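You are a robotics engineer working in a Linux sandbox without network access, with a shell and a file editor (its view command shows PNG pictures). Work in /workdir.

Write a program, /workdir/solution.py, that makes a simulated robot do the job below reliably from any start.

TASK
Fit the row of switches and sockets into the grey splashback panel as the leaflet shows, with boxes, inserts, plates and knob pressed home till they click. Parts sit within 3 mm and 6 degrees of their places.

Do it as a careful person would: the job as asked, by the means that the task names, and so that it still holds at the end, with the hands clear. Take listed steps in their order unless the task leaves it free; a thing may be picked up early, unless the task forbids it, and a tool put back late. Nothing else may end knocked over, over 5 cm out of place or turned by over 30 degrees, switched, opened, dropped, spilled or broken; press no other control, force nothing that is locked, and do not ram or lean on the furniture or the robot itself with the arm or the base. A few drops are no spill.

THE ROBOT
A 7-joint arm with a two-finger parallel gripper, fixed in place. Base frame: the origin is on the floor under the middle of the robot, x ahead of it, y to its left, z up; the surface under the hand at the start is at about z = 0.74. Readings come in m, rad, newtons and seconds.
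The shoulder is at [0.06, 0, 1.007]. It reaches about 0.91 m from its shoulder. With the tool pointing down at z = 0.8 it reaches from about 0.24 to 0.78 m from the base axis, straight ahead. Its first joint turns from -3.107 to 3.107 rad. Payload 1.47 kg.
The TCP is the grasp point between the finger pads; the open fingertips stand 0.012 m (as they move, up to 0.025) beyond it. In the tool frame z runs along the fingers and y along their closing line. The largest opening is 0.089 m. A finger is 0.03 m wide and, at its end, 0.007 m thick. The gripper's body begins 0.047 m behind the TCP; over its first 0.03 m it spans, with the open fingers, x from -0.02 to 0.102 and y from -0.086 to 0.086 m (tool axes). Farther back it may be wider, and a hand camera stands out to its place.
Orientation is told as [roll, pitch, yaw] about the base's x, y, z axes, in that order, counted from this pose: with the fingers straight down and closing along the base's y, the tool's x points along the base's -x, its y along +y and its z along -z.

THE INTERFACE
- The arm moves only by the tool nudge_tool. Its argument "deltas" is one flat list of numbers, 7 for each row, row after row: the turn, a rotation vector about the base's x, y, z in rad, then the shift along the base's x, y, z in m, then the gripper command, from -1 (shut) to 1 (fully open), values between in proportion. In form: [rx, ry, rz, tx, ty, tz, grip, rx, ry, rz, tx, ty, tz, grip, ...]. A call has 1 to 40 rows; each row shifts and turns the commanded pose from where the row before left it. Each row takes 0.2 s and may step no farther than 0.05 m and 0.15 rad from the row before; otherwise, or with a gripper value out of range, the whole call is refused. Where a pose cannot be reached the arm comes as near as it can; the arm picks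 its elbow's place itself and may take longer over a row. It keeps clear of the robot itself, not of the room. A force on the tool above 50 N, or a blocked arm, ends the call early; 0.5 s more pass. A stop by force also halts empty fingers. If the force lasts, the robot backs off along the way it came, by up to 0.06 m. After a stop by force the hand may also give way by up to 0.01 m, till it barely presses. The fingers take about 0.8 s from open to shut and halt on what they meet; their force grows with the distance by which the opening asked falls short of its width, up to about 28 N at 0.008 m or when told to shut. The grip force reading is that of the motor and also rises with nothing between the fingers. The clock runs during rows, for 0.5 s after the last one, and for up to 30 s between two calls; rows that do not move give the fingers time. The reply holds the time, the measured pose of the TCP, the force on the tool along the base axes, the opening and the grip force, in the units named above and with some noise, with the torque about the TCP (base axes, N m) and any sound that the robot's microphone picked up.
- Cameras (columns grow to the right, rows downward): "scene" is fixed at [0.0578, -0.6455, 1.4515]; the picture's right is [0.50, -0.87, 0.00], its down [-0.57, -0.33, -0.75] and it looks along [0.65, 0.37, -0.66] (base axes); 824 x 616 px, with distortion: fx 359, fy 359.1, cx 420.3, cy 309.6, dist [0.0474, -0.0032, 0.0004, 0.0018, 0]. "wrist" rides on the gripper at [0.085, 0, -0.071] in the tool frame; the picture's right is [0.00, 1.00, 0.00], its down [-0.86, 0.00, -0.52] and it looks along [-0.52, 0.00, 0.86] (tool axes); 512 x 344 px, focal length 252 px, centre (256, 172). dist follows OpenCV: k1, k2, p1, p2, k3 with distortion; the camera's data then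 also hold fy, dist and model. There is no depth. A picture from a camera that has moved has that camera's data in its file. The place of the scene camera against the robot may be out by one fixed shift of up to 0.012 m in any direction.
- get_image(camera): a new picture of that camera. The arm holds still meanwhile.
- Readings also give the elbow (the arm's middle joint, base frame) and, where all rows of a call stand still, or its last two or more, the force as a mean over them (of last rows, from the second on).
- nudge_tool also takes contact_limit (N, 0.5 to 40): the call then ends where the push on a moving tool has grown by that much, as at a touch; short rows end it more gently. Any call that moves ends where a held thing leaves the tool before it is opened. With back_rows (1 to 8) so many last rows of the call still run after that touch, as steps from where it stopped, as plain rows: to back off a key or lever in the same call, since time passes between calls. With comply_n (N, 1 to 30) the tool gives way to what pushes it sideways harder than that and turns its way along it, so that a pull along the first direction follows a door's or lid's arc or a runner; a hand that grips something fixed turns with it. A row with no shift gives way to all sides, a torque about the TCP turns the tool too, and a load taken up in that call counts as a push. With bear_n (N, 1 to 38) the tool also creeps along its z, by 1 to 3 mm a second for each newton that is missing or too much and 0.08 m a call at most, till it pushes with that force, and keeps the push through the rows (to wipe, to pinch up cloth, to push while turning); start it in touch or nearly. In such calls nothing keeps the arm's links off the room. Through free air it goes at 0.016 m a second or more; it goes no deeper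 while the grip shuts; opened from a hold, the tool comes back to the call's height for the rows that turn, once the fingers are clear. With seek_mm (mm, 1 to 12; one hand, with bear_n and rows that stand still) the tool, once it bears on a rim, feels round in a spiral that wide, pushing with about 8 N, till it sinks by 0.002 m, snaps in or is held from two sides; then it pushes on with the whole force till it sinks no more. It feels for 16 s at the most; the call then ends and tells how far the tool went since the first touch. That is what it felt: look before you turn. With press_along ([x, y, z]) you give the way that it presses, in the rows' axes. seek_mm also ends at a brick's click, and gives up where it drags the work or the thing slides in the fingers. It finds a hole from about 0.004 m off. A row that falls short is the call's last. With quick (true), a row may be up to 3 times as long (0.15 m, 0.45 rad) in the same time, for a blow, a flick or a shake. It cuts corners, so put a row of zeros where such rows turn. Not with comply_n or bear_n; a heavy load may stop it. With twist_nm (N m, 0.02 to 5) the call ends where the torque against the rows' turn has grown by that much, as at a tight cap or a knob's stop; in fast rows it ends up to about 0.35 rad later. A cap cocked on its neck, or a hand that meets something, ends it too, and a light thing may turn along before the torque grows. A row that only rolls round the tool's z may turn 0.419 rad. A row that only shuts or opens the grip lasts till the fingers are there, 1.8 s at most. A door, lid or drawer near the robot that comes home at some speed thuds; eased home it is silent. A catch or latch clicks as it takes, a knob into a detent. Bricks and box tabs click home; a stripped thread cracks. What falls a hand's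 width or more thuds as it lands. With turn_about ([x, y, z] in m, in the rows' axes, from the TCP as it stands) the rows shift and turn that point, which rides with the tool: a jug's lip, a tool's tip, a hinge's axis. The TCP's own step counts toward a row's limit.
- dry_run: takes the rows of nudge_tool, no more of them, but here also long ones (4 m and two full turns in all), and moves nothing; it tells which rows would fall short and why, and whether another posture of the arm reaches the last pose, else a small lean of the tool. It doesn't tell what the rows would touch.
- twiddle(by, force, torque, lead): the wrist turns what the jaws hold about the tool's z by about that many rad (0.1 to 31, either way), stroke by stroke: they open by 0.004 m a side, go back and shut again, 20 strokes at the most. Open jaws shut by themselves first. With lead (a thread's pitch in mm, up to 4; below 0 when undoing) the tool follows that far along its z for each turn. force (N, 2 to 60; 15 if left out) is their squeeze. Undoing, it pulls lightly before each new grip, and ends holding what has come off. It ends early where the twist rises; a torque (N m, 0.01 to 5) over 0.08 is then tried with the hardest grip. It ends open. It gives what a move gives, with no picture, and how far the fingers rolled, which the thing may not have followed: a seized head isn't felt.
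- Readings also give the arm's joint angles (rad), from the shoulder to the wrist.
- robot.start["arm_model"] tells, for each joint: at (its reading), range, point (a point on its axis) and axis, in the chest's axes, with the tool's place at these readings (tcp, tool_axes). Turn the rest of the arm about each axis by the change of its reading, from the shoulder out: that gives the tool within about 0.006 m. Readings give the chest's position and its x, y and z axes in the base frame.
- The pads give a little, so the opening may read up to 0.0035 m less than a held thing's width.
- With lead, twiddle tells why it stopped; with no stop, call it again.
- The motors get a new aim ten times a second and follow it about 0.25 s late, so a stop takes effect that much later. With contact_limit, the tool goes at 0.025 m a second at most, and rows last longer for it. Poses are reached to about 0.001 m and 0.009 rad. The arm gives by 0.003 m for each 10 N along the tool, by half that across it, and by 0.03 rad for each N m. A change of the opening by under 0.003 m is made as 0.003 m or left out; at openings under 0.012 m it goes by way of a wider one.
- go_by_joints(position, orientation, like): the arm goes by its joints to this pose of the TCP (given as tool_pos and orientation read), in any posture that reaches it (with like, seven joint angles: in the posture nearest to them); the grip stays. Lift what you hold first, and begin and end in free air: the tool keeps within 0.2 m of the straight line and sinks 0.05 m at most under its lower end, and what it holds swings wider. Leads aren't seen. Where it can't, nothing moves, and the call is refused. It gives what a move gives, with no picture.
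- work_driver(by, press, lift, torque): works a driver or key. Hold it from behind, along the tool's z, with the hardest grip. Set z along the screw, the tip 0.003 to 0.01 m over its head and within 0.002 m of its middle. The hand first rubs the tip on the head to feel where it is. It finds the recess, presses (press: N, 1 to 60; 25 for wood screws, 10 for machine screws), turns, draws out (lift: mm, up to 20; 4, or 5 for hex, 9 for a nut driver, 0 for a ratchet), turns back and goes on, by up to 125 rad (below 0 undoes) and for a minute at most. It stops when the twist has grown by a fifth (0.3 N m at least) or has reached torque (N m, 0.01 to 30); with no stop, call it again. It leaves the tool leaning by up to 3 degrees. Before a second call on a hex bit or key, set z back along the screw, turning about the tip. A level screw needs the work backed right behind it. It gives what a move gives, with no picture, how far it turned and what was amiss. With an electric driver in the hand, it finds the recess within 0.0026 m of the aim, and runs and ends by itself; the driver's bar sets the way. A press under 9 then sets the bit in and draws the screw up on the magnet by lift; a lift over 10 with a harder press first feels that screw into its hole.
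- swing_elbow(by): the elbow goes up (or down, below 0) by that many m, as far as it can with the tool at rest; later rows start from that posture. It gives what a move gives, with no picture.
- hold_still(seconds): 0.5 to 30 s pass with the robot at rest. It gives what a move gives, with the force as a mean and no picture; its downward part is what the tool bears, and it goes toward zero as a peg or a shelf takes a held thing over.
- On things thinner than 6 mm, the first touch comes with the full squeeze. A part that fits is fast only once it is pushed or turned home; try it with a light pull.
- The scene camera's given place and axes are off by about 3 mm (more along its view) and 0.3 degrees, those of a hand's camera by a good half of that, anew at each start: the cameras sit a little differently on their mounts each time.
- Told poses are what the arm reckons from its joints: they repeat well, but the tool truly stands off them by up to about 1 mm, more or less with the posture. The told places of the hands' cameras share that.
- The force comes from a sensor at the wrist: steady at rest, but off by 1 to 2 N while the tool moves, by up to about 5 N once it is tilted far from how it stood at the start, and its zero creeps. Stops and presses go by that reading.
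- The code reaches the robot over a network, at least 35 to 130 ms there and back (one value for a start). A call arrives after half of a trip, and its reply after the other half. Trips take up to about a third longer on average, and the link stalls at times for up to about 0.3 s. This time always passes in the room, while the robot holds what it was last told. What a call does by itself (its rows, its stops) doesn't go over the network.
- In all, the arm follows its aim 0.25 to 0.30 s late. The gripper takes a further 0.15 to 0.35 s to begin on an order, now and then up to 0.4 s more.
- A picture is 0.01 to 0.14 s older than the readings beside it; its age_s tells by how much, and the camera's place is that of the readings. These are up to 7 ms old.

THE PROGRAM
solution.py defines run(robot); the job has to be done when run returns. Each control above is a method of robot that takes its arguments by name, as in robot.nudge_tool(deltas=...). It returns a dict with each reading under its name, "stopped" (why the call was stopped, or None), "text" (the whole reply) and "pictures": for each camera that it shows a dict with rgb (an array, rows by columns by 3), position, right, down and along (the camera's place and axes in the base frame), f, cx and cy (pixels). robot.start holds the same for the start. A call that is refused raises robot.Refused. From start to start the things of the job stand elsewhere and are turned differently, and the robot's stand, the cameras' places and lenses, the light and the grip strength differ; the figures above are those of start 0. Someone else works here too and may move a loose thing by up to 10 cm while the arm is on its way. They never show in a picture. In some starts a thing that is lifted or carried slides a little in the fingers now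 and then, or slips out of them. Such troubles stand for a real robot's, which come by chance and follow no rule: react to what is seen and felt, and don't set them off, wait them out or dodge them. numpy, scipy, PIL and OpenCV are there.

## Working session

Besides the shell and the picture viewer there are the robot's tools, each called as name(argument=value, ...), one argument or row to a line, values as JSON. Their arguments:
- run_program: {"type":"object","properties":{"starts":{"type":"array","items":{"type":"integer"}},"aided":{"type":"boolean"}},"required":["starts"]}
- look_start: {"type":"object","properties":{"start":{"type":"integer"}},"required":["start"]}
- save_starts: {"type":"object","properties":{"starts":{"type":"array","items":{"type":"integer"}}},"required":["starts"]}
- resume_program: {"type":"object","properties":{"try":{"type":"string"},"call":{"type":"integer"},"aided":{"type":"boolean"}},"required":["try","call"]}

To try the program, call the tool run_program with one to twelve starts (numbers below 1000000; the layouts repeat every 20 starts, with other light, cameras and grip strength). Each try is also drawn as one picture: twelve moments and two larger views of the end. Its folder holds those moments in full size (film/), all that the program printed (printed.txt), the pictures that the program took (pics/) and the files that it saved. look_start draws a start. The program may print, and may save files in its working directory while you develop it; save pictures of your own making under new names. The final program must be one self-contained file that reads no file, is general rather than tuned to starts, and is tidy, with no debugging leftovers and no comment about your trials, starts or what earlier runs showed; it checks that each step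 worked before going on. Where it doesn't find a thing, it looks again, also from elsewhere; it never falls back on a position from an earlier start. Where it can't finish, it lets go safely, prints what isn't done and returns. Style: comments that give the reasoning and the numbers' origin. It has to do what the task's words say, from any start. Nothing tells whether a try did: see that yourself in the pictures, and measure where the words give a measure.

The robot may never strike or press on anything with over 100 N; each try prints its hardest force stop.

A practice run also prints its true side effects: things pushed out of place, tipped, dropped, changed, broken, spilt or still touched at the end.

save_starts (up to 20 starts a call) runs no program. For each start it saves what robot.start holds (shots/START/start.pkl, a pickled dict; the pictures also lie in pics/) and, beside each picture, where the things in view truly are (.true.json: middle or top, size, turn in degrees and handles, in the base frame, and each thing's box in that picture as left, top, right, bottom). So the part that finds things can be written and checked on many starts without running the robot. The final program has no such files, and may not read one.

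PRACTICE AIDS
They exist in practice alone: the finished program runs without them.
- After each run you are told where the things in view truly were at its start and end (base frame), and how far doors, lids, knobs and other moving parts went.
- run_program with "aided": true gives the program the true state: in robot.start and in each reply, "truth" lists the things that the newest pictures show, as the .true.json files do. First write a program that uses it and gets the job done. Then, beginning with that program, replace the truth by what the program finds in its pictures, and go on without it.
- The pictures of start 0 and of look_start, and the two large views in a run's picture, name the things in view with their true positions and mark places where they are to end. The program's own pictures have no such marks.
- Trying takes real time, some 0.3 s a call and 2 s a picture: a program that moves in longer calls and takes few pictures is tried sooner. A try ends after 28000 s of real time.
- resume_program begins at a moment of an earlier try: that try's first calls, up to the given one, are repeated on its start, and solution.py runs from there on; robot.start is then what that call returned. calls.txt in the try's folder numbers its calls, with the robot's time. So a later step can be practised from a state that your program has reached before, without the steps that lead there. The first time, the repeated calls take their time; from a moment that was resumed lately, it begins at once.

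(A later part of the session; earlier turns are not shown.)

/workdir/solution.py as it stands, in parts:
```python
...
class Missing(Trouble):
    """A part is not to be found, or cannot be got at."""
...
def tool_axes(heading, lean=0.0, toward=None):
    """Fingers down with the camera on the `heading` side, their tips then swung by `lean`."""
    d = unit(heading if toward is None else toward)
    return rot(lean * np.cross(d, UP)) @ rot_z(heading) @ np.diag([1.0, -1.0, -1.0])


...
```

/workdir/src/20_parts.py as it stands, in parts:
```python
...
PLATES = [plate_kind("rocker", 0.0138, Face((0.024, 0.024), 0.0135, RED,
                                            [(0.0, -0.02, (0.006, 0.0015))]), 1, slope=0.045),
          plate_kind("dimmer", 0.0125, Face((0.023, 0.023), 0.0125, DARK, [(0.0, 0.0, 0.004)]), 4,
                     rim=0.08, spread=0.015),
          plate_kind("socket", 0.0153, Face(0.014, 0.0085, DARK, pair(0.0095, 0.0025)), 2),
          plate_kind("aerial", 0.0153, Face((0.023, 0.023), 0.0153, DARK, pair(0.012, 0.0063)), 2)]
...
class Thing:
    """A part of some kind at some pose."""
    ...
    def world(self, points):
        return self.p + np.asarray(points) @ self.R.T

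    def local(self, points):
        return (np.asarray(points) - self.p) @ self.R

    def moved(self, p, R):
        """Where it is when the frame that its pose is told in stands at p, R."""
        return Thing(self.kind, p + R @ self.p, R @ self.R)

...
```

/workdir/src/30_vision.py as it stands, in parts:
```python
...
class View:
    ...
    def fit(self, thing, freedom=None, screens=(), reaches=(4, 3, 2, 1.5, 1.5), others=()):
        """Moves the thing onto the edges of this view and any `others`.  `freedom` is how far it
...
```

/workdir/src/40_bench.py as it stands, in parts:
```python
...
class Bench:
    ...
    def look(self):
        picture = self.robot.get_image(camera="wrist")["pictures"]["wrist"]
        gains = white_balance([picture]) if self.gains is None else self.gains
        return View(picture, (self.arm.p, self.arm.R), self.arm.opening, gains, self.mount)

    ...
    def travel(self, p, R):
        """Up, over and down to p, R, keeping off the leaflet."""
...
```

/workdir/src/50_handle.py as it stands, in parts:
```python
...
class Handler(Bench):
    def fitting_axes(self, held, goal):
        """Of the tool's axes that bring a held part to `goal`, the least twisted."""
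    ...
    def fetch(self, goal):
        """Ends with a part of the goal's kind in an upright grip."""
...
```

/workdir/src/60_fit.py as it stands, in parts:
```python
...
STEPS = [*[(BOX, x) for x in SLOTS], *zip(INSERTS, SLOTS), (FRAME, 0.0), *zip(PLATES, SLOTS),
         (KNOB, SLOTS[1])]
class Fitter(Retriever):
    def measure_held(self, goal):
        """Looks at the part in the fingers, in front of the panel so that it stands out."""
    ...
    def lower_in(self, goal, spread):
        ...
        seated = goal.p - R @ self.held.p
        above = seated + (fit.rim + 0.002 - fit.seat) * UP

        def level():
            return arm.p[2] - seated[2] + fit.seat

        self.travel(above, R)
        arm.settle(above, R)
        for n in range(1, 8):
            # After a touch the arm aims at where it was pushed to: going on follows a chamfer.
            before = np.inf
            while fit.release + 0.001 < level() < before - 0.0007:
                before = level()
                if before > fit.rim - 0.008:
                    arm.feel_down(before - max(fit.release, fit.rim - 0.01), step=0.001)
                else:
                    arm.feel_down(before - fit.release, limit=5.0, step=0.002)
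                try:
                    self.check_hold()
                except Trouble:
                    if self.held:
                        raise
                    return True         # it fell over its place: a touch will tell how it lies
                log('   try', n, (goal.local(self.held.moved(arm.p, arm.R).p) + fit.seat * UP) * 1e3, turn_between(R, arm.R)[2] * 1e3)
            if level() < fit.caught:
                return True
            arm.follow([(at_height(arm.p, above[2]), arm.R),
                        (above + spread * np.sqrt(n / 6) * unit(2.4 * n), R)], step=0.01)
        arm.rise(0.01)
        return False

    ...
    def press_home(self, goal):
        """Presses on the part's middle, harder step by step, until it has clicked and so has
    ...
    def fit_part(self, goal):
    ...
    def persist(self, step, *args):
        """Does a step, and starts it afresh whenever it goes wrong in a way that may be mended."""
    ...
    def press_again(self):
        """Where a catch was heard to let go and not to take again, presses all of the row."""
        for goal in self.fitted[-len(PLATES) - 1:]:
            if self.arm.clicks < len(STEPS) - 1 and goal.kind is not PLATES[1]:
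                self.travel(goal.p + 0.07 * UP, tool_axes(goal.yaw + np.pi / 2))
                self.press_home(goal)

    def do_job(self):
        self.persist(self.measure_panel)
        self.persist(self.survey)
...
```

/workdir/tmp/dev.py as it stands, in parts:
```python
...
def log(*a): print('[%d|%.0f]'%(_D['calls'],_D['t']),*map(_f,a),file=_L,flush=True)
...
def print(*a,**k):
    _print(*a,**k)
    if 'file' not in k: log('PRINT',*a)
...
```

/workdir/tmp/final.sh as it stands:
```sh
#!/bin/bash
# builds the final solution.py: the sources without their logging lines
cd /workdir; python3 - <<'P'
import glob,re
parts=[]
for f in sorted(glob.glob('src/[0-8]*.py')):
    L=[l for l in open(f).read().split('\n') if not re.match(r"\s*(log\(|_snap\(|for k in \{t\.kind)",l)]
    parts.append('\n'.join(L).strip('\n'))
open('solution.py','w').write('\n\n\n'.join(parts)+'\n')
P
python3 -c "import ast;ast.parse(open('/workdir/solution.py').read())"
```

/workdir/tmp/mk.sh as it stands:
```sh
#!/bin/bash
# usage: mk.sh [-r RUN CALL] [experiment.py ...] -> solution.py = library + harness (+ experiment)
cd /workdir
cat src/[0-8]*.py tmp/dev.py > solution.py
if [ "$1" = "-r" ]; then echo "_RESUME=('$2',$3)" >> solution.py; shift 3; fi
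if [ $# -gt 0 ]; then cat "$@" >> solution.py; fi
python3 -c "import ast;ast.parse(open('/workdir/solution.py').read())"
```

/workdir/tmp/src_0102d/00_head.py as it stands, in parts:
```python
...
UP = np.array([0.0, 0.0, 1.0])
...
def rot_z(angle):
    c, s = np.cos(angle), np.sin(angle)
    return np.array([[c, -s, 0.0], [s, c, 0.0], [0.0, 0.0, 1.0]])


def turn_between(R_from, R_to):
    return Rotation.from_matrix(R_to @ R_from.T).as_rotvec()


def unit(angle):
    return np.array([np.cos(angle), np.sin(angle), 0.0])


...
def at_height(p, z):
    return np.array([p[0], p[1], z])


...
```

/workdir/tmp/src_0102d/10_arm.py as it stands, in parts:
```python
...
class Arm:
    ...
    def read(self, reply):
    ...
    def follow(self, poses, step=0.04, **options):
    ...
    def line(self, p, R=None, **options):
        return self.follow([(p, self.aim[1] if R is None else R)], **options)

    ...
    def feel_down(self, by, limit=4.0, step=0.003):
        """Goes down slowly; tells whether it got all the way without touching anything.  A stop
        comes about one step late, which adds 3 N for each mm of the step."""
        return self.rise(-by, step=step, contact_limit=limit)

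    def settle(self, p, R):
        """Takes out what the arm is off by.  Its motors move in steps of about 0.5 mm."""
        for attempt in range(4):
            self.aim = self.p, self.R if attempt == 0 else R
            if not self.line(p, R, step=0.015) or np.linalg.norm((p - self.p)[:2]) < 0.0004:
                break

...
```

resume_program(
  try="110_start357",
  call=316,
  aided=true,
)

```text
start 357: the program ran to its end; ended at 618 s after 1 calls; force stops 0; side effects: row switch face is still touched; picture: runs/112_start357/film.png
truly, at the start (base frame, m): cover frame middle [0.385, 0.08, 0.746], turned -99.0 degrees; flush box middle [0.376, 0.313, 0.758], turned 152.0 degrees; flush box middle [0.392, 0.423, 0.758], turned -173.0 degrees; flush box middle [0.553, 0.341, 0.758], turned -69.0 degrees; flush box middle [0.536, 0.481, 0.758], turned -149.0 degrees; red light switch insert middle [0.529, -0.22, 0.758], turned 45.0 degrees; blue dimmer insert middle [0.392, -0.232, 0.766], turned -99.0 degrees; black socket insert middle [0.447, -0.47, 0.758], turned 3.0 degrees; green aerial insert middle [0.388, -0.358, 0.758], turned 98.0 degrees; rocker plate middle [0.648, -0.347, 0.748], turned 31.0 degrees; dimmer plate middle [0.692, 0.358, 0.746], turned -22.0 degrees; socket plate middle [0.653, 0.102, 0.748], turned -48.0 degrees; aerial plate middle [0.399, 0.521, 0.748], turned -148.0 degrees; dimmer knob middle [0.62, -0.161, 0.747], turned -142.0 degrees
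truly, at the end (base frame, m): cover frame middle [0.518, 0.081, 0.803], turned -90.0 degrees; red light switch insert middle [0.518, 0.187, 0.793], turned 92.0 degrees; blue dimmer insert middle [0.518, 0.116, 0.801], turned -90.0 degrees; black socket insert middle [0.518, 0.045, 0.793], turned 90.0 degrees; green aerial insert middle [0.518, -0.026, 0.793], turned 90.0 degrees; rocker plate middle [0.416, 0.187, 0.847], turned -90.0 degrees; dimmer plate middle [0.692, 0.358, 0.746], turned -22.0 degrees; socket plate middle [0.653, 0.102, 0.748], turned -48.0 degrees; aerial plate middle [0.399, 0.521, 0.748], turned -148.0 degrees; dimmer knob middle [0.62, -0.161, 0.747], turned -142.0 degrees; leaflet middle [0.831, 0.033, 0.873], turned -85.0 degrees
{'name': 'cover frame', 'centre': [0.518, 0.081, 0.803], 'yaw': -90.0, 'tilt': 0, 'foot_top_z': [0.797, 0.809]}
{'name': 'flush box', 'centre': [0.518, 0.187, 0.78], 'yaw': 107.0, 'tilt': 0, 'foot_top_z': [0.762, 0.799]}
{'name': 'flush box', 'centre': [0.518, 0.116, 0.78], 'yaw': 135.0, 'tilt': 0, 'foot_top_z': [0.762, 0.799]}
{'name': 'flush box', 'centre': [0.518, -0.026, 0.78], 'yaw': -105.0, 'tilt': 0, 'foot_top_z': [0.762, 0.799]}
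{'name': 'flush box', 'centre': [0.518, 0.045, 0.78], 'yaw': 165.0, 'tilt': 0, 'foot_top_z': [0.762, 0.799]}
{'name': 'red light switch insert', 'centre': [0.518, 0.187, 0.793], 'yaw': 92.0, 'tilt': 0, 'foot_top_z': [0.775, 0.811]}
{'name': 'blue dimmer insert', 'centre': [0.518, 0.116, 0.801], 'yaw': -90.0, 'tilt': 0, 'foot_top_z': [0.775, 0.827]}
{'name': 'black socket insert', 'centre': [0.518, 0.045, 0.793], 'yaw': 90.0, 'tilt': 0, 'foot_top_z': [0.775, 0.811]}
{'name': 'green aerial insert', 'centre': [0.518, -0.026, 0.793], 'yaw': 90.0, 'tilt': 0, 'foot_top_z': [0.775, 0.811]}
{'name': 'rocker plate', 'centre': [0.416, 0.187, 0.847], 'yaw': -90.0, 'tilt': 0, 'foot_top_z': [0.839, 0.855]}
{'name': 'dimmer plate', 'centre': [0.692, 0.358, 0.746], 'yaw': -22.0, 'tilt': 0, 'foot_top_z': [0.74, 0.752]}
{'name': 'socket plate', 'centre': [0.653, 0.102, 0.748], 'yaw': -48.0, 'tilt': 0, 'foot_top_z': [0.74, 0.755]}
{'name': 'aerial plate', 'centre': [0.399, 0.521, 0.748], 'yaw': -148.0, 'tilt': 0, 'foot_top_z': [0.74, 0.755]}
{'name': 'dimmer knob', 'centre': [0.62, -0.161, 0.747], 'yaw': -142.0, 'tilt': 0, 'foot_top_z': [0.74, 0.755]}
{'name': 'leaflet', 'centre': [0.831, 0.033, 0.873], 'yaw': -85.0, 'tilt': 0, 'foot_top_z': [0.74, 1.005]}
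```

```bash
cd /workdir && tmp/final.sh && cmp solution.py tmp/final_v1.py && echo "final restored"
```

```text
final restored
```

```bash
cd /workdir && sed -n 296,320p runs/110_start357/calls.txt | tr '\n' ';'; echo; cat tmp/e44.py; cat tmp/v.py; cat > tmp/e60.py <<'P'

def _dj2(s):
    s.arm.aim = s.arm.p, s.arm.R
    s.arm.grip = 1.0
    kind, x = STEPS[9]
    goal = Thing(kind, s.panel.world([x, 0.0, kind.fit.seat]), s.panel.R)
    try:
        s.fit_part(goal)
    except Trouble as e:
        log('T', e)
    s.look()
    for t in _D['truth']:
        log({k: v for k, v in t.items() if k in ("name", "centre", "yaw", "tilt")})
Fitter.do_job = _dj2
P
tmp/mk.sh -r 111 263 tmp/e60.py
```

```text
296 570.0 s nudge_tool;297 572.0 s nudge_tool;298 574.1 s nudge_tool;299 577.9 s nudge_tool;300 578.8 s nudge_tool;301 581.6 s nudge_tool;302 583.4 s nudge_tool;303 587.2 s nudge_tool;304 591.0 s nudge_tool;305 594.8 s nudge_tool;306 595.6 s nudge_tool;307 597.5 s nudge_tool;308 600.8 s nudge_tool;309 600.9 s get_image;310 602.5 s nudge_tool;311 603.7 s nudge_tool;312 606.7 s nudge_tool;313 608.7 s nudge_tool;314 617.3 s nudge_tool;315 618.1 s nudge_tool;316 618.2 s get_image;317 620.6 s nudge_tool;318 621.5 s nudge_tool;319 622.3 s nudge_tool;320 623.1 s nudge_tool;
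def run(robot):
    j=Fitter(_Robot(robot))
    try:
        for kind,x in STEPS[len(j.fitted):][:_N]:
            j.persist(j.fit_part,Thing(kind,j.panel.world([x,0.0,kind.fit.seat]),j.panel.R))
    except Trouble as e: log('GAVE UP',e)
    except Exception: log(traceback.format_exc())
_N=1
```

resume_program(
  try="110_start357",
  call=308,
  aided=true,
)

```text
start 357: the program ran to its end; ended at 743 s after 98 calls; force stops 0; side effects: none; picture: runs/113_start357/film.png
truly, at the start (base frame, m): cover frame middle [0.385, 0.08, 0.746], turned -99.0 degrees; flush box middle [0.376, 0.313, 0.758], turned 152.0 degrees; flush box middle [0.392, 0.423, 0.758], turned -173.0 degrees; flush box middle [0.553, 0.341, 0.758], turned -69.0 degrees; flush box middle [0.536, 0.481, 0.758], turned -149.0 degrees; red light switch insert middle [0.529, -0.22, 0.758], turned 45.0 degrees; blue dimmer insert middle [0.392, -0.232, 0.766], turned -99.0 degrees; black socket insert middle [0.447, -0.47, 0.758], turned 3.0 degrees; green aerial insert middle [0.388, -0.358, 0.758], turned 98.0 degrees; rocker plate middle [0.648, -0.347, 0.748], turned 31.0 degrees; dimmer plate middle [0.692, 0.358, 0.746], turned -22.0 degrees; socket plate middle [0.653, 0.102, 0.748], turned -48.0 degrees; aerial plate middle [0.399, 0.521, 0.748], turned -148.0 degrees; dimmer knob middle [0.62, -0.161, 0.747], turned -142.0 degrees
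truly, at the end (base frame, m): cover frame middle [0.518, 0.081, 0.803], turned -90.0 degrees; red light switch insert middle [0.518, 0.187, 0.793], turned 92.0 degrees; blue dimmer insert middle [0.518, 0.116, 0.801], turned -90.0 degrees; black socket insert middle [0.518, 0.045, 0.793], turned 90.0 degrees; green aerial insert middle [0.518, -0.026, 0.793], turned 90.0 degrees; rocker plate middle [0.49, 0.366, 0.746], turned 99.0 degrees; dimmer plate middle [0.692, 0.358, 0.746], turned -22.0 degrees; socket plate middle [0.653, 0.102, 0.748], turned -48.0 degrees; aerial plate middle [0.399, 0.521, 0.748], turned -148.0 degrees; dimmer knob middle [0.62, -0.161, 0.747], turned -142.0 degrees; leaflet middle [0.831, 0.033, 0.873], turned -85.0 degrees
Not fitted: rocker plate, dimmer plate, socket plate, aerial plate, knob
```

```bash
cd /workdir && tmp/final.sh && cmp solution.py tmp/final_v1.py && echo "final restored"; tmp/L 113 "." 170 | head -70
```

```text
final restored
[263|0] SNAP 263 fit_part rocker plate
[265|602] approach #1 rocker plate score 1.00 true-est [ 0.9 -0.1  0.3] yaw 0.1 tilt 0 r 0.68 lean 0.00 twist 1.07 open 71 upright 1.6s
[269|610]   grip 54.4 F [ 0.4 -0.8 -0.2] q [-0.5  1.  -0.1  1.1  0.1  1.  -1.1]
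[272|619]   match 0.7885 0.7885
[272|619]   held #2 None shift [ 0.  -0.1 -0. ] turn [ 2.3 -4.5  2. ] true-est [-0.1  0.5 -0.3] yaw 0.2 tilt 0 open 54.4
[275|624]    try 1 [-0.4  0.4 70.1] 5.2828
[276|626]    try 1 [-0.6  0.2 70.3] -0.7460
[278|629]    try 2 [-0.2  0.1 70.4] 7.2929
[279|631]    try 2 [-0.2  0.1 70.5] 5.2929
[281|634]    try 3 [ 1.   0.  71.1] -2.7085
[282|635]    try 3 [ 0.8 -0.4 71.3] -1.7023
[284|638]    try 4 [-0.3  0.2 70.5] -1.7000
[285|639]    try 4 [-0.3  0.2 70.4] -1.7000
[287|642]    try 5 [-0.3  0.1 70.5] -1.7000
[288|644]    try 5 [-0.5  0.1 70.4] 0.2934
[290|647]    try 6 [-0.2  0.3 70.4] 2.2936
[291|648]    try 6 [ 0.2  0.6 70.5] 7.2943
[293|651]    try 7 [-0.6  0.1 70.2] -1.7243
[294|653]    try 7 [-0.5  0.1 70.2] 1.3070
[296|654]   lower False [ 1.1 -1.7 18.9] F [-0.1  0.  -1. ]
[298|657]   match 0.7885 0.7885
[298|657]   held #3 None shift [ 0.6 -0.1  0. ] turn [ 2.  -4.2  0.6] true-est [ 0.3  0.1 -0.6] yaw 0.5 tilt 1 open 54.4
[302|662]    try 1 [ 0.1  0.3 70.5] -0.3299
[303|664]    try 1 [ 0.2  0.3 70.5] -0.3299
[305|667]    try 2 [-0.   0.4 70.4] 0.6609
[306|668]    try 2 [-0.   0.5 70.4] 0.6609
[308|671]    try 3 [ 0.2  0.3 70.2] 1.6782
[309|672]    try 3 [ 0.3  0.1 70.4] 1.6782
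[311|675]    try 4 [-0.2  0.2 70.6] 1.6888
[312|677]    try 4 [-0.   0.3 70.4] 1.6888
[314|679]    try 5 [-0.3 -1.2 71.3] 1.6782
[315|681]    try 5 [-0.3 -0.9 71.3] 1.6782
[317|684]    try 6 [ 0.1  0.7 70.6] -2.3555
[318|685]    try 6 [ 0.2  0.8 70.7] -2.3418
[320|688]    try 7 [-0.3  0.  70.7] -3.3602
[321|689]    try 7 [-0.3  0.  70.7] -3.3602
[323|691]   lower False [ 0.9 -1.2 19.3] F [ 0.  -0.4 -1. ]
[325|693]   match 0.7885 0.7885
[325|693]   held #4 None shift [-0.  -0.1  0.2] turn [ 0.6 -2.2  0.9] true-est [-0.2  0.3  0.2] yaw 0.2 tilt 0 open 54.4
[331|701]    try 1 [-1.   0.1 70.8] 2.7783
[332|702]    try 1 [-1.1  0.3 70.8] 2.7783
[334|705]    try 2 [ 0.1  0.3 70.3] -4.1797
[335|707]    try 2 [ 0.1  0.3 70.3] -3.2038
[337|710]    try 3 [ 1.5 -0.6 71.4] -3.2038
[338|711]    try 3 [ 1.3 -0.6 71.2] -5.1686
[340|714]    try 4 [-0.8  0.8 70.4] 5.7457
[341|715]    try 4 [-0.9  1.  70.4] 5.7707
[343|718]    try 5 [ 0.3 -1.6 71.3] -3.2355
[344|719]    try 5 [ 0.3 -1.9 71.2] -2.2034
[346|722]    try 6 [ 0.2  1.  70.6] -2.2845
[347|723]    try 6 [ 0.3  0.9 70.6] -2.2845
[349|726]    try 7 [-1.5  0.3 70.9] 3.8160
[350|728]    try 7 [-1.6  0.2 70.9] 3.8160
[352|730]   lower False [ 2.4 -1.7 19.1] F [-0.2 -0.4 -0.6]
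[352|730] T the rocker plate does not go in
[353|730] {'name': 'cover frame', 'centre': [0.518, 0.081, 0.803], 'yaw': -90.0, 'tilt': 0}
[353|730] {'name': 'flush box', 'centre': [0.518, 0.187, 0.78], 'yaw': 107.0, 'tilt': 0}
[353|730] {'name': 'flush box', 'centre': [0.518, 0.116, 0.78], 'yaw': 135.0, 'tilt': 0}
[353|730] {'name': 'flush box', 'centre': [0.518, -0.026, 0.78], 'yaw': -105.0, 'tilt': 0}
[353|730] {'name': 'flush box', 'centre': [0.518, 0.045, 0.78], 'yaw': 165.0, 'tilt': 0}
[353|730] {'name': 'red light switch insert', 'centre': [0.518, 0.187, 0.793], 'yaw': 92.0, 'tilt': 0}
[353|730] {'name': 'blue dimmer insert', 'centre': [0.518, 0.116, 0.801], 'yaw': -90.0, 'tilt': 0}
[353|730] {'name': 'black socket insert', 'centre': [0.518, 0.045, 0.793], 'yaw': 90.0, 'tilt': 0}
[353|730] {'name': 'green aerial insert', 'centre': [0.518, -0.026, 0.793], 'yaw': 90.0, 'tilt': 0}
[353|730] {'name': 'rocker plate', 'centre': [0.516, 0.185, 0.832], 'yaw': -90.0, 'tilt': 1}
[353|730] {'name': 'dimmer plate', 'centre': [0.692, 0.358, 0.746], 'yaw': -22.0, 'tilt': 0}
[353|730] {'name': 'socket plate', 'centre': [0.653, 0.102, 0.748], 'yaw': -48.0, 'tilt': 0}
[353|730] {'name': 'aerial plate', 'centre': [0.399, 0.521, 0.748], 'yaw': -148.0, 'tilt': 0}
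[353|730] {'name': 'dimmer knob', 'centre': [0.62, -0.161, 0.747], 'yaw': -142.0, 'tilt': 0}
[353|730] {'name': 'leaflet', 'centre': [0.831, 0.033, 0.873], 'yaw': -85.0, 'tilt': 0}
```

```bash
cd /workdir && cat > tmp/e61.py <<'P'

def _dj2(s):
    arm = s.arm
    arm.aim = arm.p, arm.R
    arm.grip = 1.0
    kind, x = STEPS[9]
    goal = Thing(kind, s.panel.world([x, 0.0, kind.fit.seat]), s.panel.R)
    s.fetch(goal); s.measure_held(goal); fit = kind.fit
    for tw in (-0.02, -0.01, 0.0, 0.01, 0.015, 0.02, 0.026, 0.035, 0.015, 0.02):
        R = rot_z(tw) @ s.fitting_axes(s.held, goal)
        seated = goal.p - R @ s.held.p
        above = seated + (fit.rim + 0.002 - fit.seat) * UP
        if tw == -0.02: s.travel(above, R)
        arm.settle(above, R)
        level = lambda: arm.p[2] - seated[2] + fit.seat
        before = np.inf
        while 0.0675 < level() < before - 0.0007:
            before = level()
            arm.feel_down(before - 0.0665, step=0.001)
        log('twist', tw, 'level %.1f' % (level() * 1e3), goal.local(s.held.moved(arm.p, arm.R).p) * 1e3, 'really %.1f' % ((turn_between(R, arm.R)[2] + tw) * 1e3), 'F', arm.force)
        arm.line(at_height(arm.p, above[2]), arm.R, step=0.003)
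    s.look()
    for t in _D['truth']:
        if 'red' in t['name'] or 'rocker' in t['name'] or 'frame' in t['name']: log({k: v for k, v in t.items() if k in ("name", "centre", "yaw", "tilt")})
Fitter.do_job = _dj2
P
tmp/mk.sh -r 111 263 tmp/e61.py
```

```text
(no output)
```

resume_program(
  try="110_start357",
  call=308,
  aided=true,
)

```text
start 357: the program ran to its end; ended at 622 s after 14 calls; force stops 0; side effects: none; picture: runs/114_start357/film.png
truly, at the start (base frame, m): cover frame middle [0.385, 0.08, 0.746], turned -99.0 degrees; flush box middle [0.376, 0.313, 0.758], turned 152.0 degrees; flush box middle [0.392, 0.423, 0.758], turned -173.0 degrees; flush box middle [0.553, 0.341, 0.758], turned -69.0 degrees; flush box middle [0.536, 0.481, 0.758], turned -149.0 degrees; red light switch insert middle [0.529, -0.22, 0.758], turned 45.0 degrees; blue dimmer insert middle [0.392, -0.232, 0.766], turned -99.0 degrees; black socket insert middle [0.447, -0.47, 0.758], turned 3.0 degrees; green aerial insert middle [0.388, -0.358, 0.758], turned 98.0 degrees; rocker plate middle [0.648, -0.347, 0.748], turned 31.0 degrees; dimmer plate middle [0.692, 0.358, 0.746], turned -22.0 degrees; socket plate middle [0.653, 0.102, 0.748], turned -48.0 degrees; aerial plate middle [0.399, 0.521, 0.748], turned -148.0 degrees; dimmer knob middle [0.62, -0.161, 0.747], turned -142.0 degrees
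truly, at the end (base frame, m): cover frame middle [0.518, 0.081, 0.803], turned -90.0 degrees; red light switch insert middle [0.518, 0.187, 0.793], turned 92.0 degrees; blue dimmer insert middle [0.518, 0.116, 0.801], turned -90.0 degrees; black socket insert middle [0.518, 0.045, 0.793], turned 90.0 degrees; green aerial insert middle [0.518, -0.026, 0.793], turned 90.0 degrees; rocker plate middle [0.657, -0.273, 0.748], turned 23.0 degrees; dimmer plate middle [0.692, 0.358, 0.746], turned -22.0 degrees; socket plate middle [0.653, 0.102, 0.748], turned -48.0 degrees; aerial plate middle [0.399, 0.521, 0.748], turned -148.0 degrees; dimmer knob middle [0.62, -0.161, 0.747], turned -142.0 degrees; leaflet middle [0.831, 0.033, 0.873], turned -85.0 degrees
the rocker plate has slipped out of the fingers
Not fitted: rocker plate, dimmer plate, socket plate, aerial plate, knob
```

```bash
cd /workdir && tmp/final.sh && cmp solution.py tmp/final_v1.py && echo "final restored"; tmp/L 114 "." 170 | head -40; echo; grep -h "try " runs/10[68]_*/log.txt | awk '{print $3}' | sort | uniq -c; grep -c "lower False" runs/10[68]_*/log.txt | grep -v ":0"
```

```text
final restored
[265|602] approach #1 rocker plate score 1.00 true-est [ 0.9 -0.1  0.3] yaw 0.1 tilt 0 r 0.68 lean 0.00 twist 1.07 open 71 upright 1.5s
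[269|610]   grip 54.4 F [-0.1 -0.5 -0.2] q [-0.5  1.  -0.1  1.1  0.1  1.  -1.1]
[270|613] STOPPED nudge_tool stopped in row 9: the held thing left the tool; the commanded pose is now the measured one
[272|615] DROP at [304.7 136.   44.2]
[272|615] TROUBLE in measure_held the rocker plate has slipped out of the fingers
[272|615] PRINT the rocker plate has slipped out of the fingers
[275|619] PRINT Not fitted: rocker plate, dimmer plate, socket plate, aerial plate, knob
[277|622] leaflet est-true [ -8.  -28.2  -3.1] yaw 0.9199
[277|622] final cover frame true-est [-0.6  0.3 -0.1] yaw -0.1 tilt 0 [0.797, 0.809]
[277|622] final rocker plate true-est [460.1 139.  -63.7] yaw 112.9 tilt 0 [0.74, 0.755]
[277|622] final dimmer plate true-est [-241.9  174.6  -64.4] yaw -22.1 tilt 0 [0.74, 0.752]
[277|622] final socket plate true-est [-56.9 135.3 -63.8] yaw 41.9 tilt 0 [0.74, 0.755]
[277|622] final aerial plate no truth None
[277|622] final knob true-est [277.  102.1 -77.6] yaw 0.0 tilt 0 [0.74, 0.755]
[277|622] RESULT fitted 9 clicks 8 bad ['rocker plate', 'dimmer plate', 'socket plate', 'aerial plate', 'knob'] real 13s

    510 1
     52 2
     36 3
     24 4
     21 5
     10 6
      6 7
runs/106_start309/log.txt:1
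runs/108_start313/log.txt:1
runs/108_start319/log.txt:1
```

```bash
cd /workdir && python3 - <<'P'
s=open('tmp/e61.py').read()
s=s.replace("s.fetch(goal); s.measure_held(goal); fit = kind.fit","s.persist(lambda: (s.fetch(goal), s.measure_held(goal))); fit = kind.fit")
open('tmp/e61.py','w').write(s)
P
tmp/mk.sh -r 111 263 tmp/e61.py
```

```text
(no output)
```

resume_program(
  try="110_start357",
  call=308,
  aided=true,
)

```text
start 357: the program ran to its end; ended at 708 s after 85 calls; force stops 0; side effects: none; picture: runs/115_start357/film.png
truly, at the start (base frame, m): cover frame middle [0.385, 0.08, 0.746], turned -99.0 degrees; flush box middle [0.376, 0.313, 0.758], turned 152.0 degrees; flush box middle [0.392, 0.423, 0.758], turned -173.0 degrees; flush box middle [0.553, 0.341, 0.758], turned -69.0 degrees; flush box middle [0.536, 0.481, 0.758], turned -149.0 degrees; red light switch insert middle [0.529, -0.22, 0.758], turned 45.0 degrees; blue dimmer insert middle [0.392, -0.232, 0.766], turned -99.0 degrees; black socket insert middle [0.447, -0.47, 0.758], turned 3.0 degrees; green aerial insert middle [0.388, -0.358, 0.758], turned 98.0 degrees; rocker plate middle [0.648, -0.347, 0.748], turned 31.0 degrees; dimmer plate middle [0.692, 0.358, 0.746], turned -22.0 degrees; socket plate middle [0.653, 0.102, 0.748], turned -48.0 degrees; aerial plate middle [0.399, 0.521, 0.748], turned -148.0 degrees; dimmer knob middle [0.62, -0.161, 0.747], turned -142.0 degrees
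truly, at the end (base frame, m): cover frame middle [0.518, 0.081, 0.803], turned -90.0 degrees; red light switch insert middle [0.518, 0.187, 0.793], turned 92.0 degrees; blue dimmer insert middle [0.518, 0.116, 0.801], turned -90.0 degrees; black socket insert middle [0.518, 0.045, 0.793], turned 90.0 degrees; green aerial insert middle [0.518, -0.026, 0.793], turned 90.0 degrees; rocker plate middle [0.518, 0.361, 0.748], turned -73.0 degrees; dimmer plate middle [0.692, 0.358, 0.746], turned -22.0 degrees; socket plate middle [0.653, 0.102, 0.748], turned -48.0 degrees; aerial plate middle [0.399, 0.521, 0.748], turned -148.0 degrees; dimmer knob middle [0.62, -0.161, 0.747], turned -142.0 degrees; leaflet middle [0.831, 0.033, 0.873], turned -85.0 degrees
Not fitted: rocker plate, dimmer plate, socket plate, aerial plate, knob
```

```bash
cd /workdir && tmp/final.sh && cmp solution.py tmp/final_v1.py && echo "final restored"; tmp/L 115 "twist|name|TROUBLE|held" 170 | head -40; for r in 106_start309 108_start313 108_start319; do echo $r; grep -B22 -A8 "lower False" runs/$r/log.txt | grep -E "SNAP|held|try|lower" | cut -c1-110; done
```

```text
final restored
[265|602] approach #1 rocker plate score 1.00 true-est [ 0.9 -0.1  0.3] yaw 0.1 tilt 0 r 0.68 lean 0.00 twist 1.07 open 71 upright 1.4s
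[272|619]   held #2 None shift [ 1.1 -0.2 -0.2] turn [-0.  -3.   0.4] true-est [-0.9 -0.4 -0.2] yaw 0.0 tilt 0 open 54.4
[279|628] twist -0.0200 level 71.5 [-0.   0.1  7.5] really -22.1 F [ 0.2 -0.6  0.1]
[283|632] twist -0.0100 level 71.3 [0.1 0.2 7.3] really -13.1 F [-0.2 -0.4 -0.1]
[289|639] twist 0.0000 level 71.3 [-0.4 -0.2  7.3] really 0.9 F [ 0.  -0.3  0.2]
[296|646] twist 0.0100 level 71.2 [-0.5  0.8  7.2] really 12.9 F [-0.3 -0.5 -0.2]
[303|653] twist 0.0150 level 71.1 [-0.3  0.2  7.1] really 12.9 F [ 0.1 -0.3  0. ]
[309|660] twist 0.0200 level 69.9 [0.5 0.5 5.9] really 24.9 F [-0.4 -0.6  0.5]
[316|668] twist 0.0260 level 69.7 [0.6 0.7 5.7] really 24.9 F [-0.2 -0.2  0.2]
[323|675] twist 0.0350 level 69.7 [0.7 0.7 5.7] really 33.9 F [-0.4 -0.3  0.1]
[330|683] twist 0.0150 level 71.3 [-0.3 -0.5  7.3] really 19.9 F [-0.2 -0.8 -0.3]
[336|689] twist 0.0200 level 69.5 [0.8 0.3 5.5] really 21.9 F [ 0.1 -1.   0. ]
[338|690] {'name': 'cover frame', 'centre': [0.518, 0.081, 0.803], 'yaw': -90.0, 'tilt': 0}
[338|690] {'name': 'red light switch insert', 'centre': [0.518, 0.187, 0.793], 'yaw': 92.0, 'tilt': 0}
[338|690] {'name': 'rocker plate', 'centre': [0.518, 0.188, 0.821], 'yaw': -89.0, 'tilt': 0}
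106_start309
[101|187] SNAP 101 fit_part box
[124|234]    try 1 [ 0.1  0.2 56. ] 0.3591
[125|235]    try 1 [-0.1  0.3 56.1] 0.3591
[127|238]    try 2 [-0.4  0.6 56.3] -7.6183
[128|239]    try 2 [-0.4  0.5 56.1] -7.6183
[130|242]    try 3 [ 0.1 -0.5 54.6] 0.3571
[131|244]    try 3 [ 0.1 -0.7 54.4] 0.3571
[133|246]    try 4 [ 0.1  0.3 56.2] 0.3571
[134|247]    try 4 [ 0.2  0.2 56. ] 0.3571
[136|250]    try 5 [-0.9 -0.5 54.4] 0.3571
[137|252]    try 5 [-0.9 -0.6 54.3] 0.3571
[139|254]    try 6 [ 1.3  1.  56.5] 0.3866
[140|256]    try 6 [ 1.2  1.5 56.4] 0.3866
[142|258]    try 7 [-0.6 -0.5 54.7] 0.3691
[143|260]    try 7 [-0.6 -0.7 54.5] 0.3691
[145|262]   lower False [ 0.9 -0.9 47.5] F [-0.5 -0.2  0.2]
[149|266]    try 1 [ 0.2 -0.2 55.1] 0.3691
[150|268]    try 1 [ 0.2 -0.3 54.8] 0.3691
[152|270]    try 2 [-0.2  0.  55.5] 0.3691
[153|272]    try 2 [-0.2 -0.1 55.3] 0.3691
[155|274]    try 3 [ 0.3 -0.  54.7] -0.6309
[156|276]    try 3 [ 0.4 -0.2 54.3] -0.6309
[158|278]    try 4 [-0.   1.1 56.5] -1.6309
[159|280]    try 4 [-0.2  1.5 56.4] -1.6309
108_start313
[372|733]   held #63 None shift [ 1.   0.2 -0.1] turn [ 2.8 -2.   1.2] no truth open 54.9
[376|739]    try 1 [-0.3  0.8 69.9] 2.7267
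[377|740]    try 1 [-0.3  0.8 69.9] 2.7267
[379|743]    try 2 [-0.5 -0.7 71.4] -6.4796
[380|744]    try 2 [-0.4 -0.3 71.4] -6.4796
[382|748]    try 3 [ 0.2  0.6 70.2] 6.7201
[383|749]    try 3 [ 0.3  0.3 70.4] 7.7244
[385|752]    try 4 [-0.5  0.8 70.5] -6.4726
[386|754]    try 4 [-0.4  0.7 70.3] -4.4629
[388|757]    try 5 [-0.1 -1.7 71.4] -4.4530
[389|758]    try 5 [-0.1 -1.5 71.3] -4.4586
[391|761]    try 6 [ 0.9  0.8 71.3] 6.7028
[392|763]    try 6 [ 1.   1.  71.2] 5.6964
[394|766]    try 7 [-1.3 -0.4 71.2] -2.4575
[395|767]    try 7 [-1.  -0.8 71.3] -2.4575
[397|769]   lower False [ 0.7 -0.7 19.3] F [-0.1 -0.1 -0.6]
[399|771]   held #64 None shift [-0.4  0.1 -0. ] turn [ 2.1 -1.6  0. ] no truth open 54.3
[404|778]    try 1 [-0.2  0.4 69.4] 6.7163
[405|780]    try 1 [-0.1  0.4 69.4] 7.7163
[405|780]   lower True [-0.1  0.4  5.4] F [0.4 0.4 0.3]
108_start319
[66|135]   lower True [-0.3 -0.1  1.5] F [ 0.1 -0.2  1.3]
[71|142] SNAP 71 fit_part box
[82|166]    try 1 [-0.3  0.  54.1] 2.3225
[83|167]    try 1 [-0.3 -0.2 53.8] 2.3225
[85|170]    try 2 [-0.6  0.1 53.8] -5.6800
[86|172]    try 2 [-0.6  0.2 53.8] -5.6800
[88|175]    try 3 [ 0.9 -0.  53.7] 2.3365
[89|176]    try 3 [ 0.9 -0.  53.7] 2.3365
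[91|179]    try 4 [ 0.2  0.6 54. ] 2.3260
[92|180]    try 4 [ 0.1  0.6 54. ] 2.3260
[94|184]    try 5 [-0.6 -0.3 53.8] 4.3225
[95|185]    try 5 [-0.5 -0.3 53.7] 4.3225
[97|189]    try 6 [ 1.1 -0.2 53.7] -6.6715
[98|190]    try 6 [ 1.1 -0.1 53.7] -6.6715
[100|193]    try 7 [-0.5 -0.2 53.6] 0.3000
[101|194]    try 7 [-0.5 -0.  53.6] 0.3000
[103|196]   lower False [-0.5 -1.2 47. ] F [ 0.1 -0.1 -0.5]
[106|200]    try 1 [-0.5  0.5 54.2] 1.3325
[107|202]    try 1 [-0.6  0.4 54.1] 2.3325
[109|205]    try 2 [-0.3  0.2 53.7] -6.6935
[110|206]    try 2 [-0.4  0.2 53.7] -6.6935
[112|210]    try 3 [ 1.  -0.9 53.6] 2.3825
[113|211]    try 3 [ 0.9 -1.  46.8] 2.3675
[114|214]    try 3 [ 0.6 -0.6 23.1] 2.3675
[114|214]   lower True [ 0.6 -0.6  1.4] F [-0.3 -0.1  0.5]
```

```bash
cd /workdir && python3 - <<'P'
def sub(f, a, b):
    s = open('src/'+f).read()
    assert s.count(a) == 1, (f, a, s.count(a))
    open('src/'+f, 'w').write(s.replace(a, b))
sub('60_fit.py', """        above = seated + (fit.rim + 0.002 - fit.seat) * UP

""", """        above = seated + (fit.rim + 0.002 - fit.seat) * UP
        poses = [(above + spread * np.sqrt(n / 6) * unit(2.4 * n), R) for n in range(1, 8)]
        twists = (0.024, -0.024) if goal.kind in PLATES else ()

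""")
sub('60_fit.py', """        for n in range(1, 8):
            # After a touch""", """        while poses:
            # After a touch""")
sub('60_fit.py', "log('   try', n, ", "log('   try', len(poses), ")
sub('60_fit.py', """            arm.follow([(at_height(arm.p, above[2]), arm.R),
                        (above + spread * np.sqrt(n / 6) * unit(2.4 * n), R)], step=0.01)
""", """            lifted = at_height(arm.p, above[2])
            if level() < fit.caught + 0.001:
                # A plate that wedges on its insert's chamfer is about centred.  But an insert can
                # latch 2 degrees askew, and the plate takes up only about one of them.
                poses, twists = [(lifted, rot_z(twist) @ R) for twist in twists] + poses, ()
            arm.follow([(lifted, arm.R), poses.pop(0)], step=0.01)
""")
s=open('tmp/e60.py').read()
s=s.replace("s.fit_part(goal)","s.persist(s.fit_part, goal)")
open('tmp/e60.py','w').write(s)
P
tmp/mk.sh -r 111 263 tmp/e60.py
```

```text
(no output)
```

resume_program(
  try="110_start357",
  call=308,
  aided=true,
)

```text
start 357: the program ran to its end; ended at 665 s after 38 calls; force stops 0; side effects: none; picture: runs/116_start357/film.png
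truly, at the start (base frame, m): cover frame middle [0.385, 0.08, 0.746], turned -99.0 degrees; flush box middle [0.376, 0.313, 0.758], turned 152.0 degrees; flush box middle [0.392, 0.423, 0.758], turned -173.0 degrees; flush box middle [0.553, 0.341, 0.758], turned -69.0 degrees; flush box middle [0.536, 0.481, 0.758], turned -149.0 degrees; red light switch insert middle [0.529, -0.22, 0.758], turned 45.0 degrees; blue dimmer insert middle [0.392, -0.232, 0.766], turned -99.0 degrees; black socket insert middle [0.447, -0.47, 0.758], turned 3.0 degrees; green aerial insert middle [0.388, -0.358, 0.758], turned 98.0 degrees; rocker plate middle [0.648, -0.347, 0.748], turned 31.0 degrees; dimmer plate middle [0.692, 0.358, 0.746], turned -22.0 degrees; socket plate middle [0.653, 0.102, 0.748], turned -48.0 degrees; aerial plate middle [0.399, 0.521, 0.748], turned -148.0 degrees; dimmer knob middle [0.62, -0.161, 0.747], turned -142.0 degrees
truly, at the end (base frame, m): cover frame middle [0.518, 0.08, 0.803], turned -90.0 degrees; blue dimmer insert middle [0.518, 0.116, 0.801], turned -90.0 degrees; black socket insert middle [0.518, 0.045, 0.793], turned 90.0 degrees; green aerial insert middle [0.518, -0.026, 0.793], turned 90.0 degrees; rocker plate middle [0.518, 0.187, 0.811], turned -89.0 degrees; dimmer plate middle [0.692, 0.358, 0.746], turned -22.0 degrees; socket plate middle [0.653, 0.102, 0.748], turned -48.0 degrees; aerial plate middle [0.399, 0.521, 0.748], turned -148.0 degrees; dimmer knob middle [0.62, -0.161, 0.747], turned -142.0 degrees; leaflet middle [0.831, 0.033, 0.873], turned -85.0 degrees
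Not fitted: dimmer plate, socket plate, aerial plate, knob
```

```bash
cd /workdir && cp tmp/final_v1.py solution.py; tmp/L 116 "try|lower|touch|bear|proud|pressed|red light|rocker plate'|frame'|TROUBLE|held|heard" 150 | head -60
```

```text
[272|619]   held #2 None shift [ 0.5 -0.  -0.1] turn [ 2.4 -6.7  0.3] true-est [-0.4 -0.1 -0.7] yaw 0.1 tilt 0 open 54.4
[278|627]    try 7 [-0.3  0.3 70.3] -1.0677
[279|628]    try 7 [-0.3  0.3 70.3] -1.0677
[281|631]    try 8 [-0.3  0.5 69.4] 22.9908
[282|633]    try 8 [-0.3  0.5 69.4] 22.9908
[282|633]   lower True [-0.3  0.5  5.4] F [-0.2 -0.5 -0.3]
[288|640]   touch 4.4000
[289|644]   touch 4.3998
[290|648]   touch 4.3000
[292|653]     bear 22.0000 0.8182 [-1.3 -4.1 22.8]
[293|655]     bear 30.0000 0.8176 [-5.8 -4.4 32.8]
[294|656]   proud -0.2948 9 9
[295|657]   pressed rocker plate true-est [-0.1  0.4 -0.7] yaw 0.9 tilt 0
[296|657] {'name': 'cover frame', 'centre': [0.518, 0.08, 0.803], 'yaw': -90.0, 'tilt': 0}
[296|657] {'name': 'red light switch insert', 'centre': [0.518, 0.187, 0.793], 'yaw': 92.0, 'tilt': 0}
[296|657] {'name': 'rocker plate', 'centre': [0.518, 0.187, 0.811], 'yaw': -89.0, 'tilt': 0}
```

```bash
cd /workdir && python3 - <<'P'
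def sub(f, a, b):
    s = open('src/'+f).read()
    assert s.count(a) == 1, (f, a, s.count(a))
    open('src/'+f, 'w').write(s.replace(a, b))
sub('60_fit.py', """                self.travel(goal.p + 0.07 * UP, tool_axes(goal.yaw + np.pi / 2))
                self.press_home(goal)
""", """                self.travel(goal.p + 0.07 * UP, tool_axes(goal.yaw + np.pi / 2))
                self.press_home(goal)
        if self.arm.clicks < len(STEPS) - 1:        # every part but the frame has a catch
            raise Missing("not every catch was heard to take")
""")
P
tmp/final.sh; cp solution.py tmp/final_v2.py; diff tmp/final_v1.py solution.py; awk 'length>100' solution.py | wc -l; grep -n -E "open\(|pickle|truth|log\(|_snap" solution.py; python3 -c "import solution; print('imports ok')"
```

```text
1664a1665,1666
>         poses = [(above + spread * np.sqrt(n / 6) * unit(2.4 * n), R) for n in range(1, 8)]
>         twists = (0.024, -0.024) if goal.kind in PLATES else ()
1671c1673
<         for n in range(1, 8):
---
>         while poses:
1688,1689c1690,1695
<             arm.follow([(at_height(arm.p, above[2]), arm.R),
<                         (above + spread * np.sqrt(n / 6) * unit(2.4 * n), R)], step=0.01)
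---
>             lifted = at_height(arm.p, above[2])
>             if level() < fit.caught + 0.001:
>                 # A plate that wedges on its insert's chamfer is about centred.  But an insert can
>                 # latch 2 degrees askew, and the plate takes up only about one of them.
>                 poses, twists = [(lifted, rot_z(twist) @ R) for twist in twists] + poses, ()
>             arm.follow([(lifted, arm.R), poses.pop(0)], step=0.01)
1795a1802,1803
>         if self.arm.clicks < len(STEPS) - 1:        # every part but the frame has a catch
>             raise Missing("not every catch was heard to take")
0
imports ok
```

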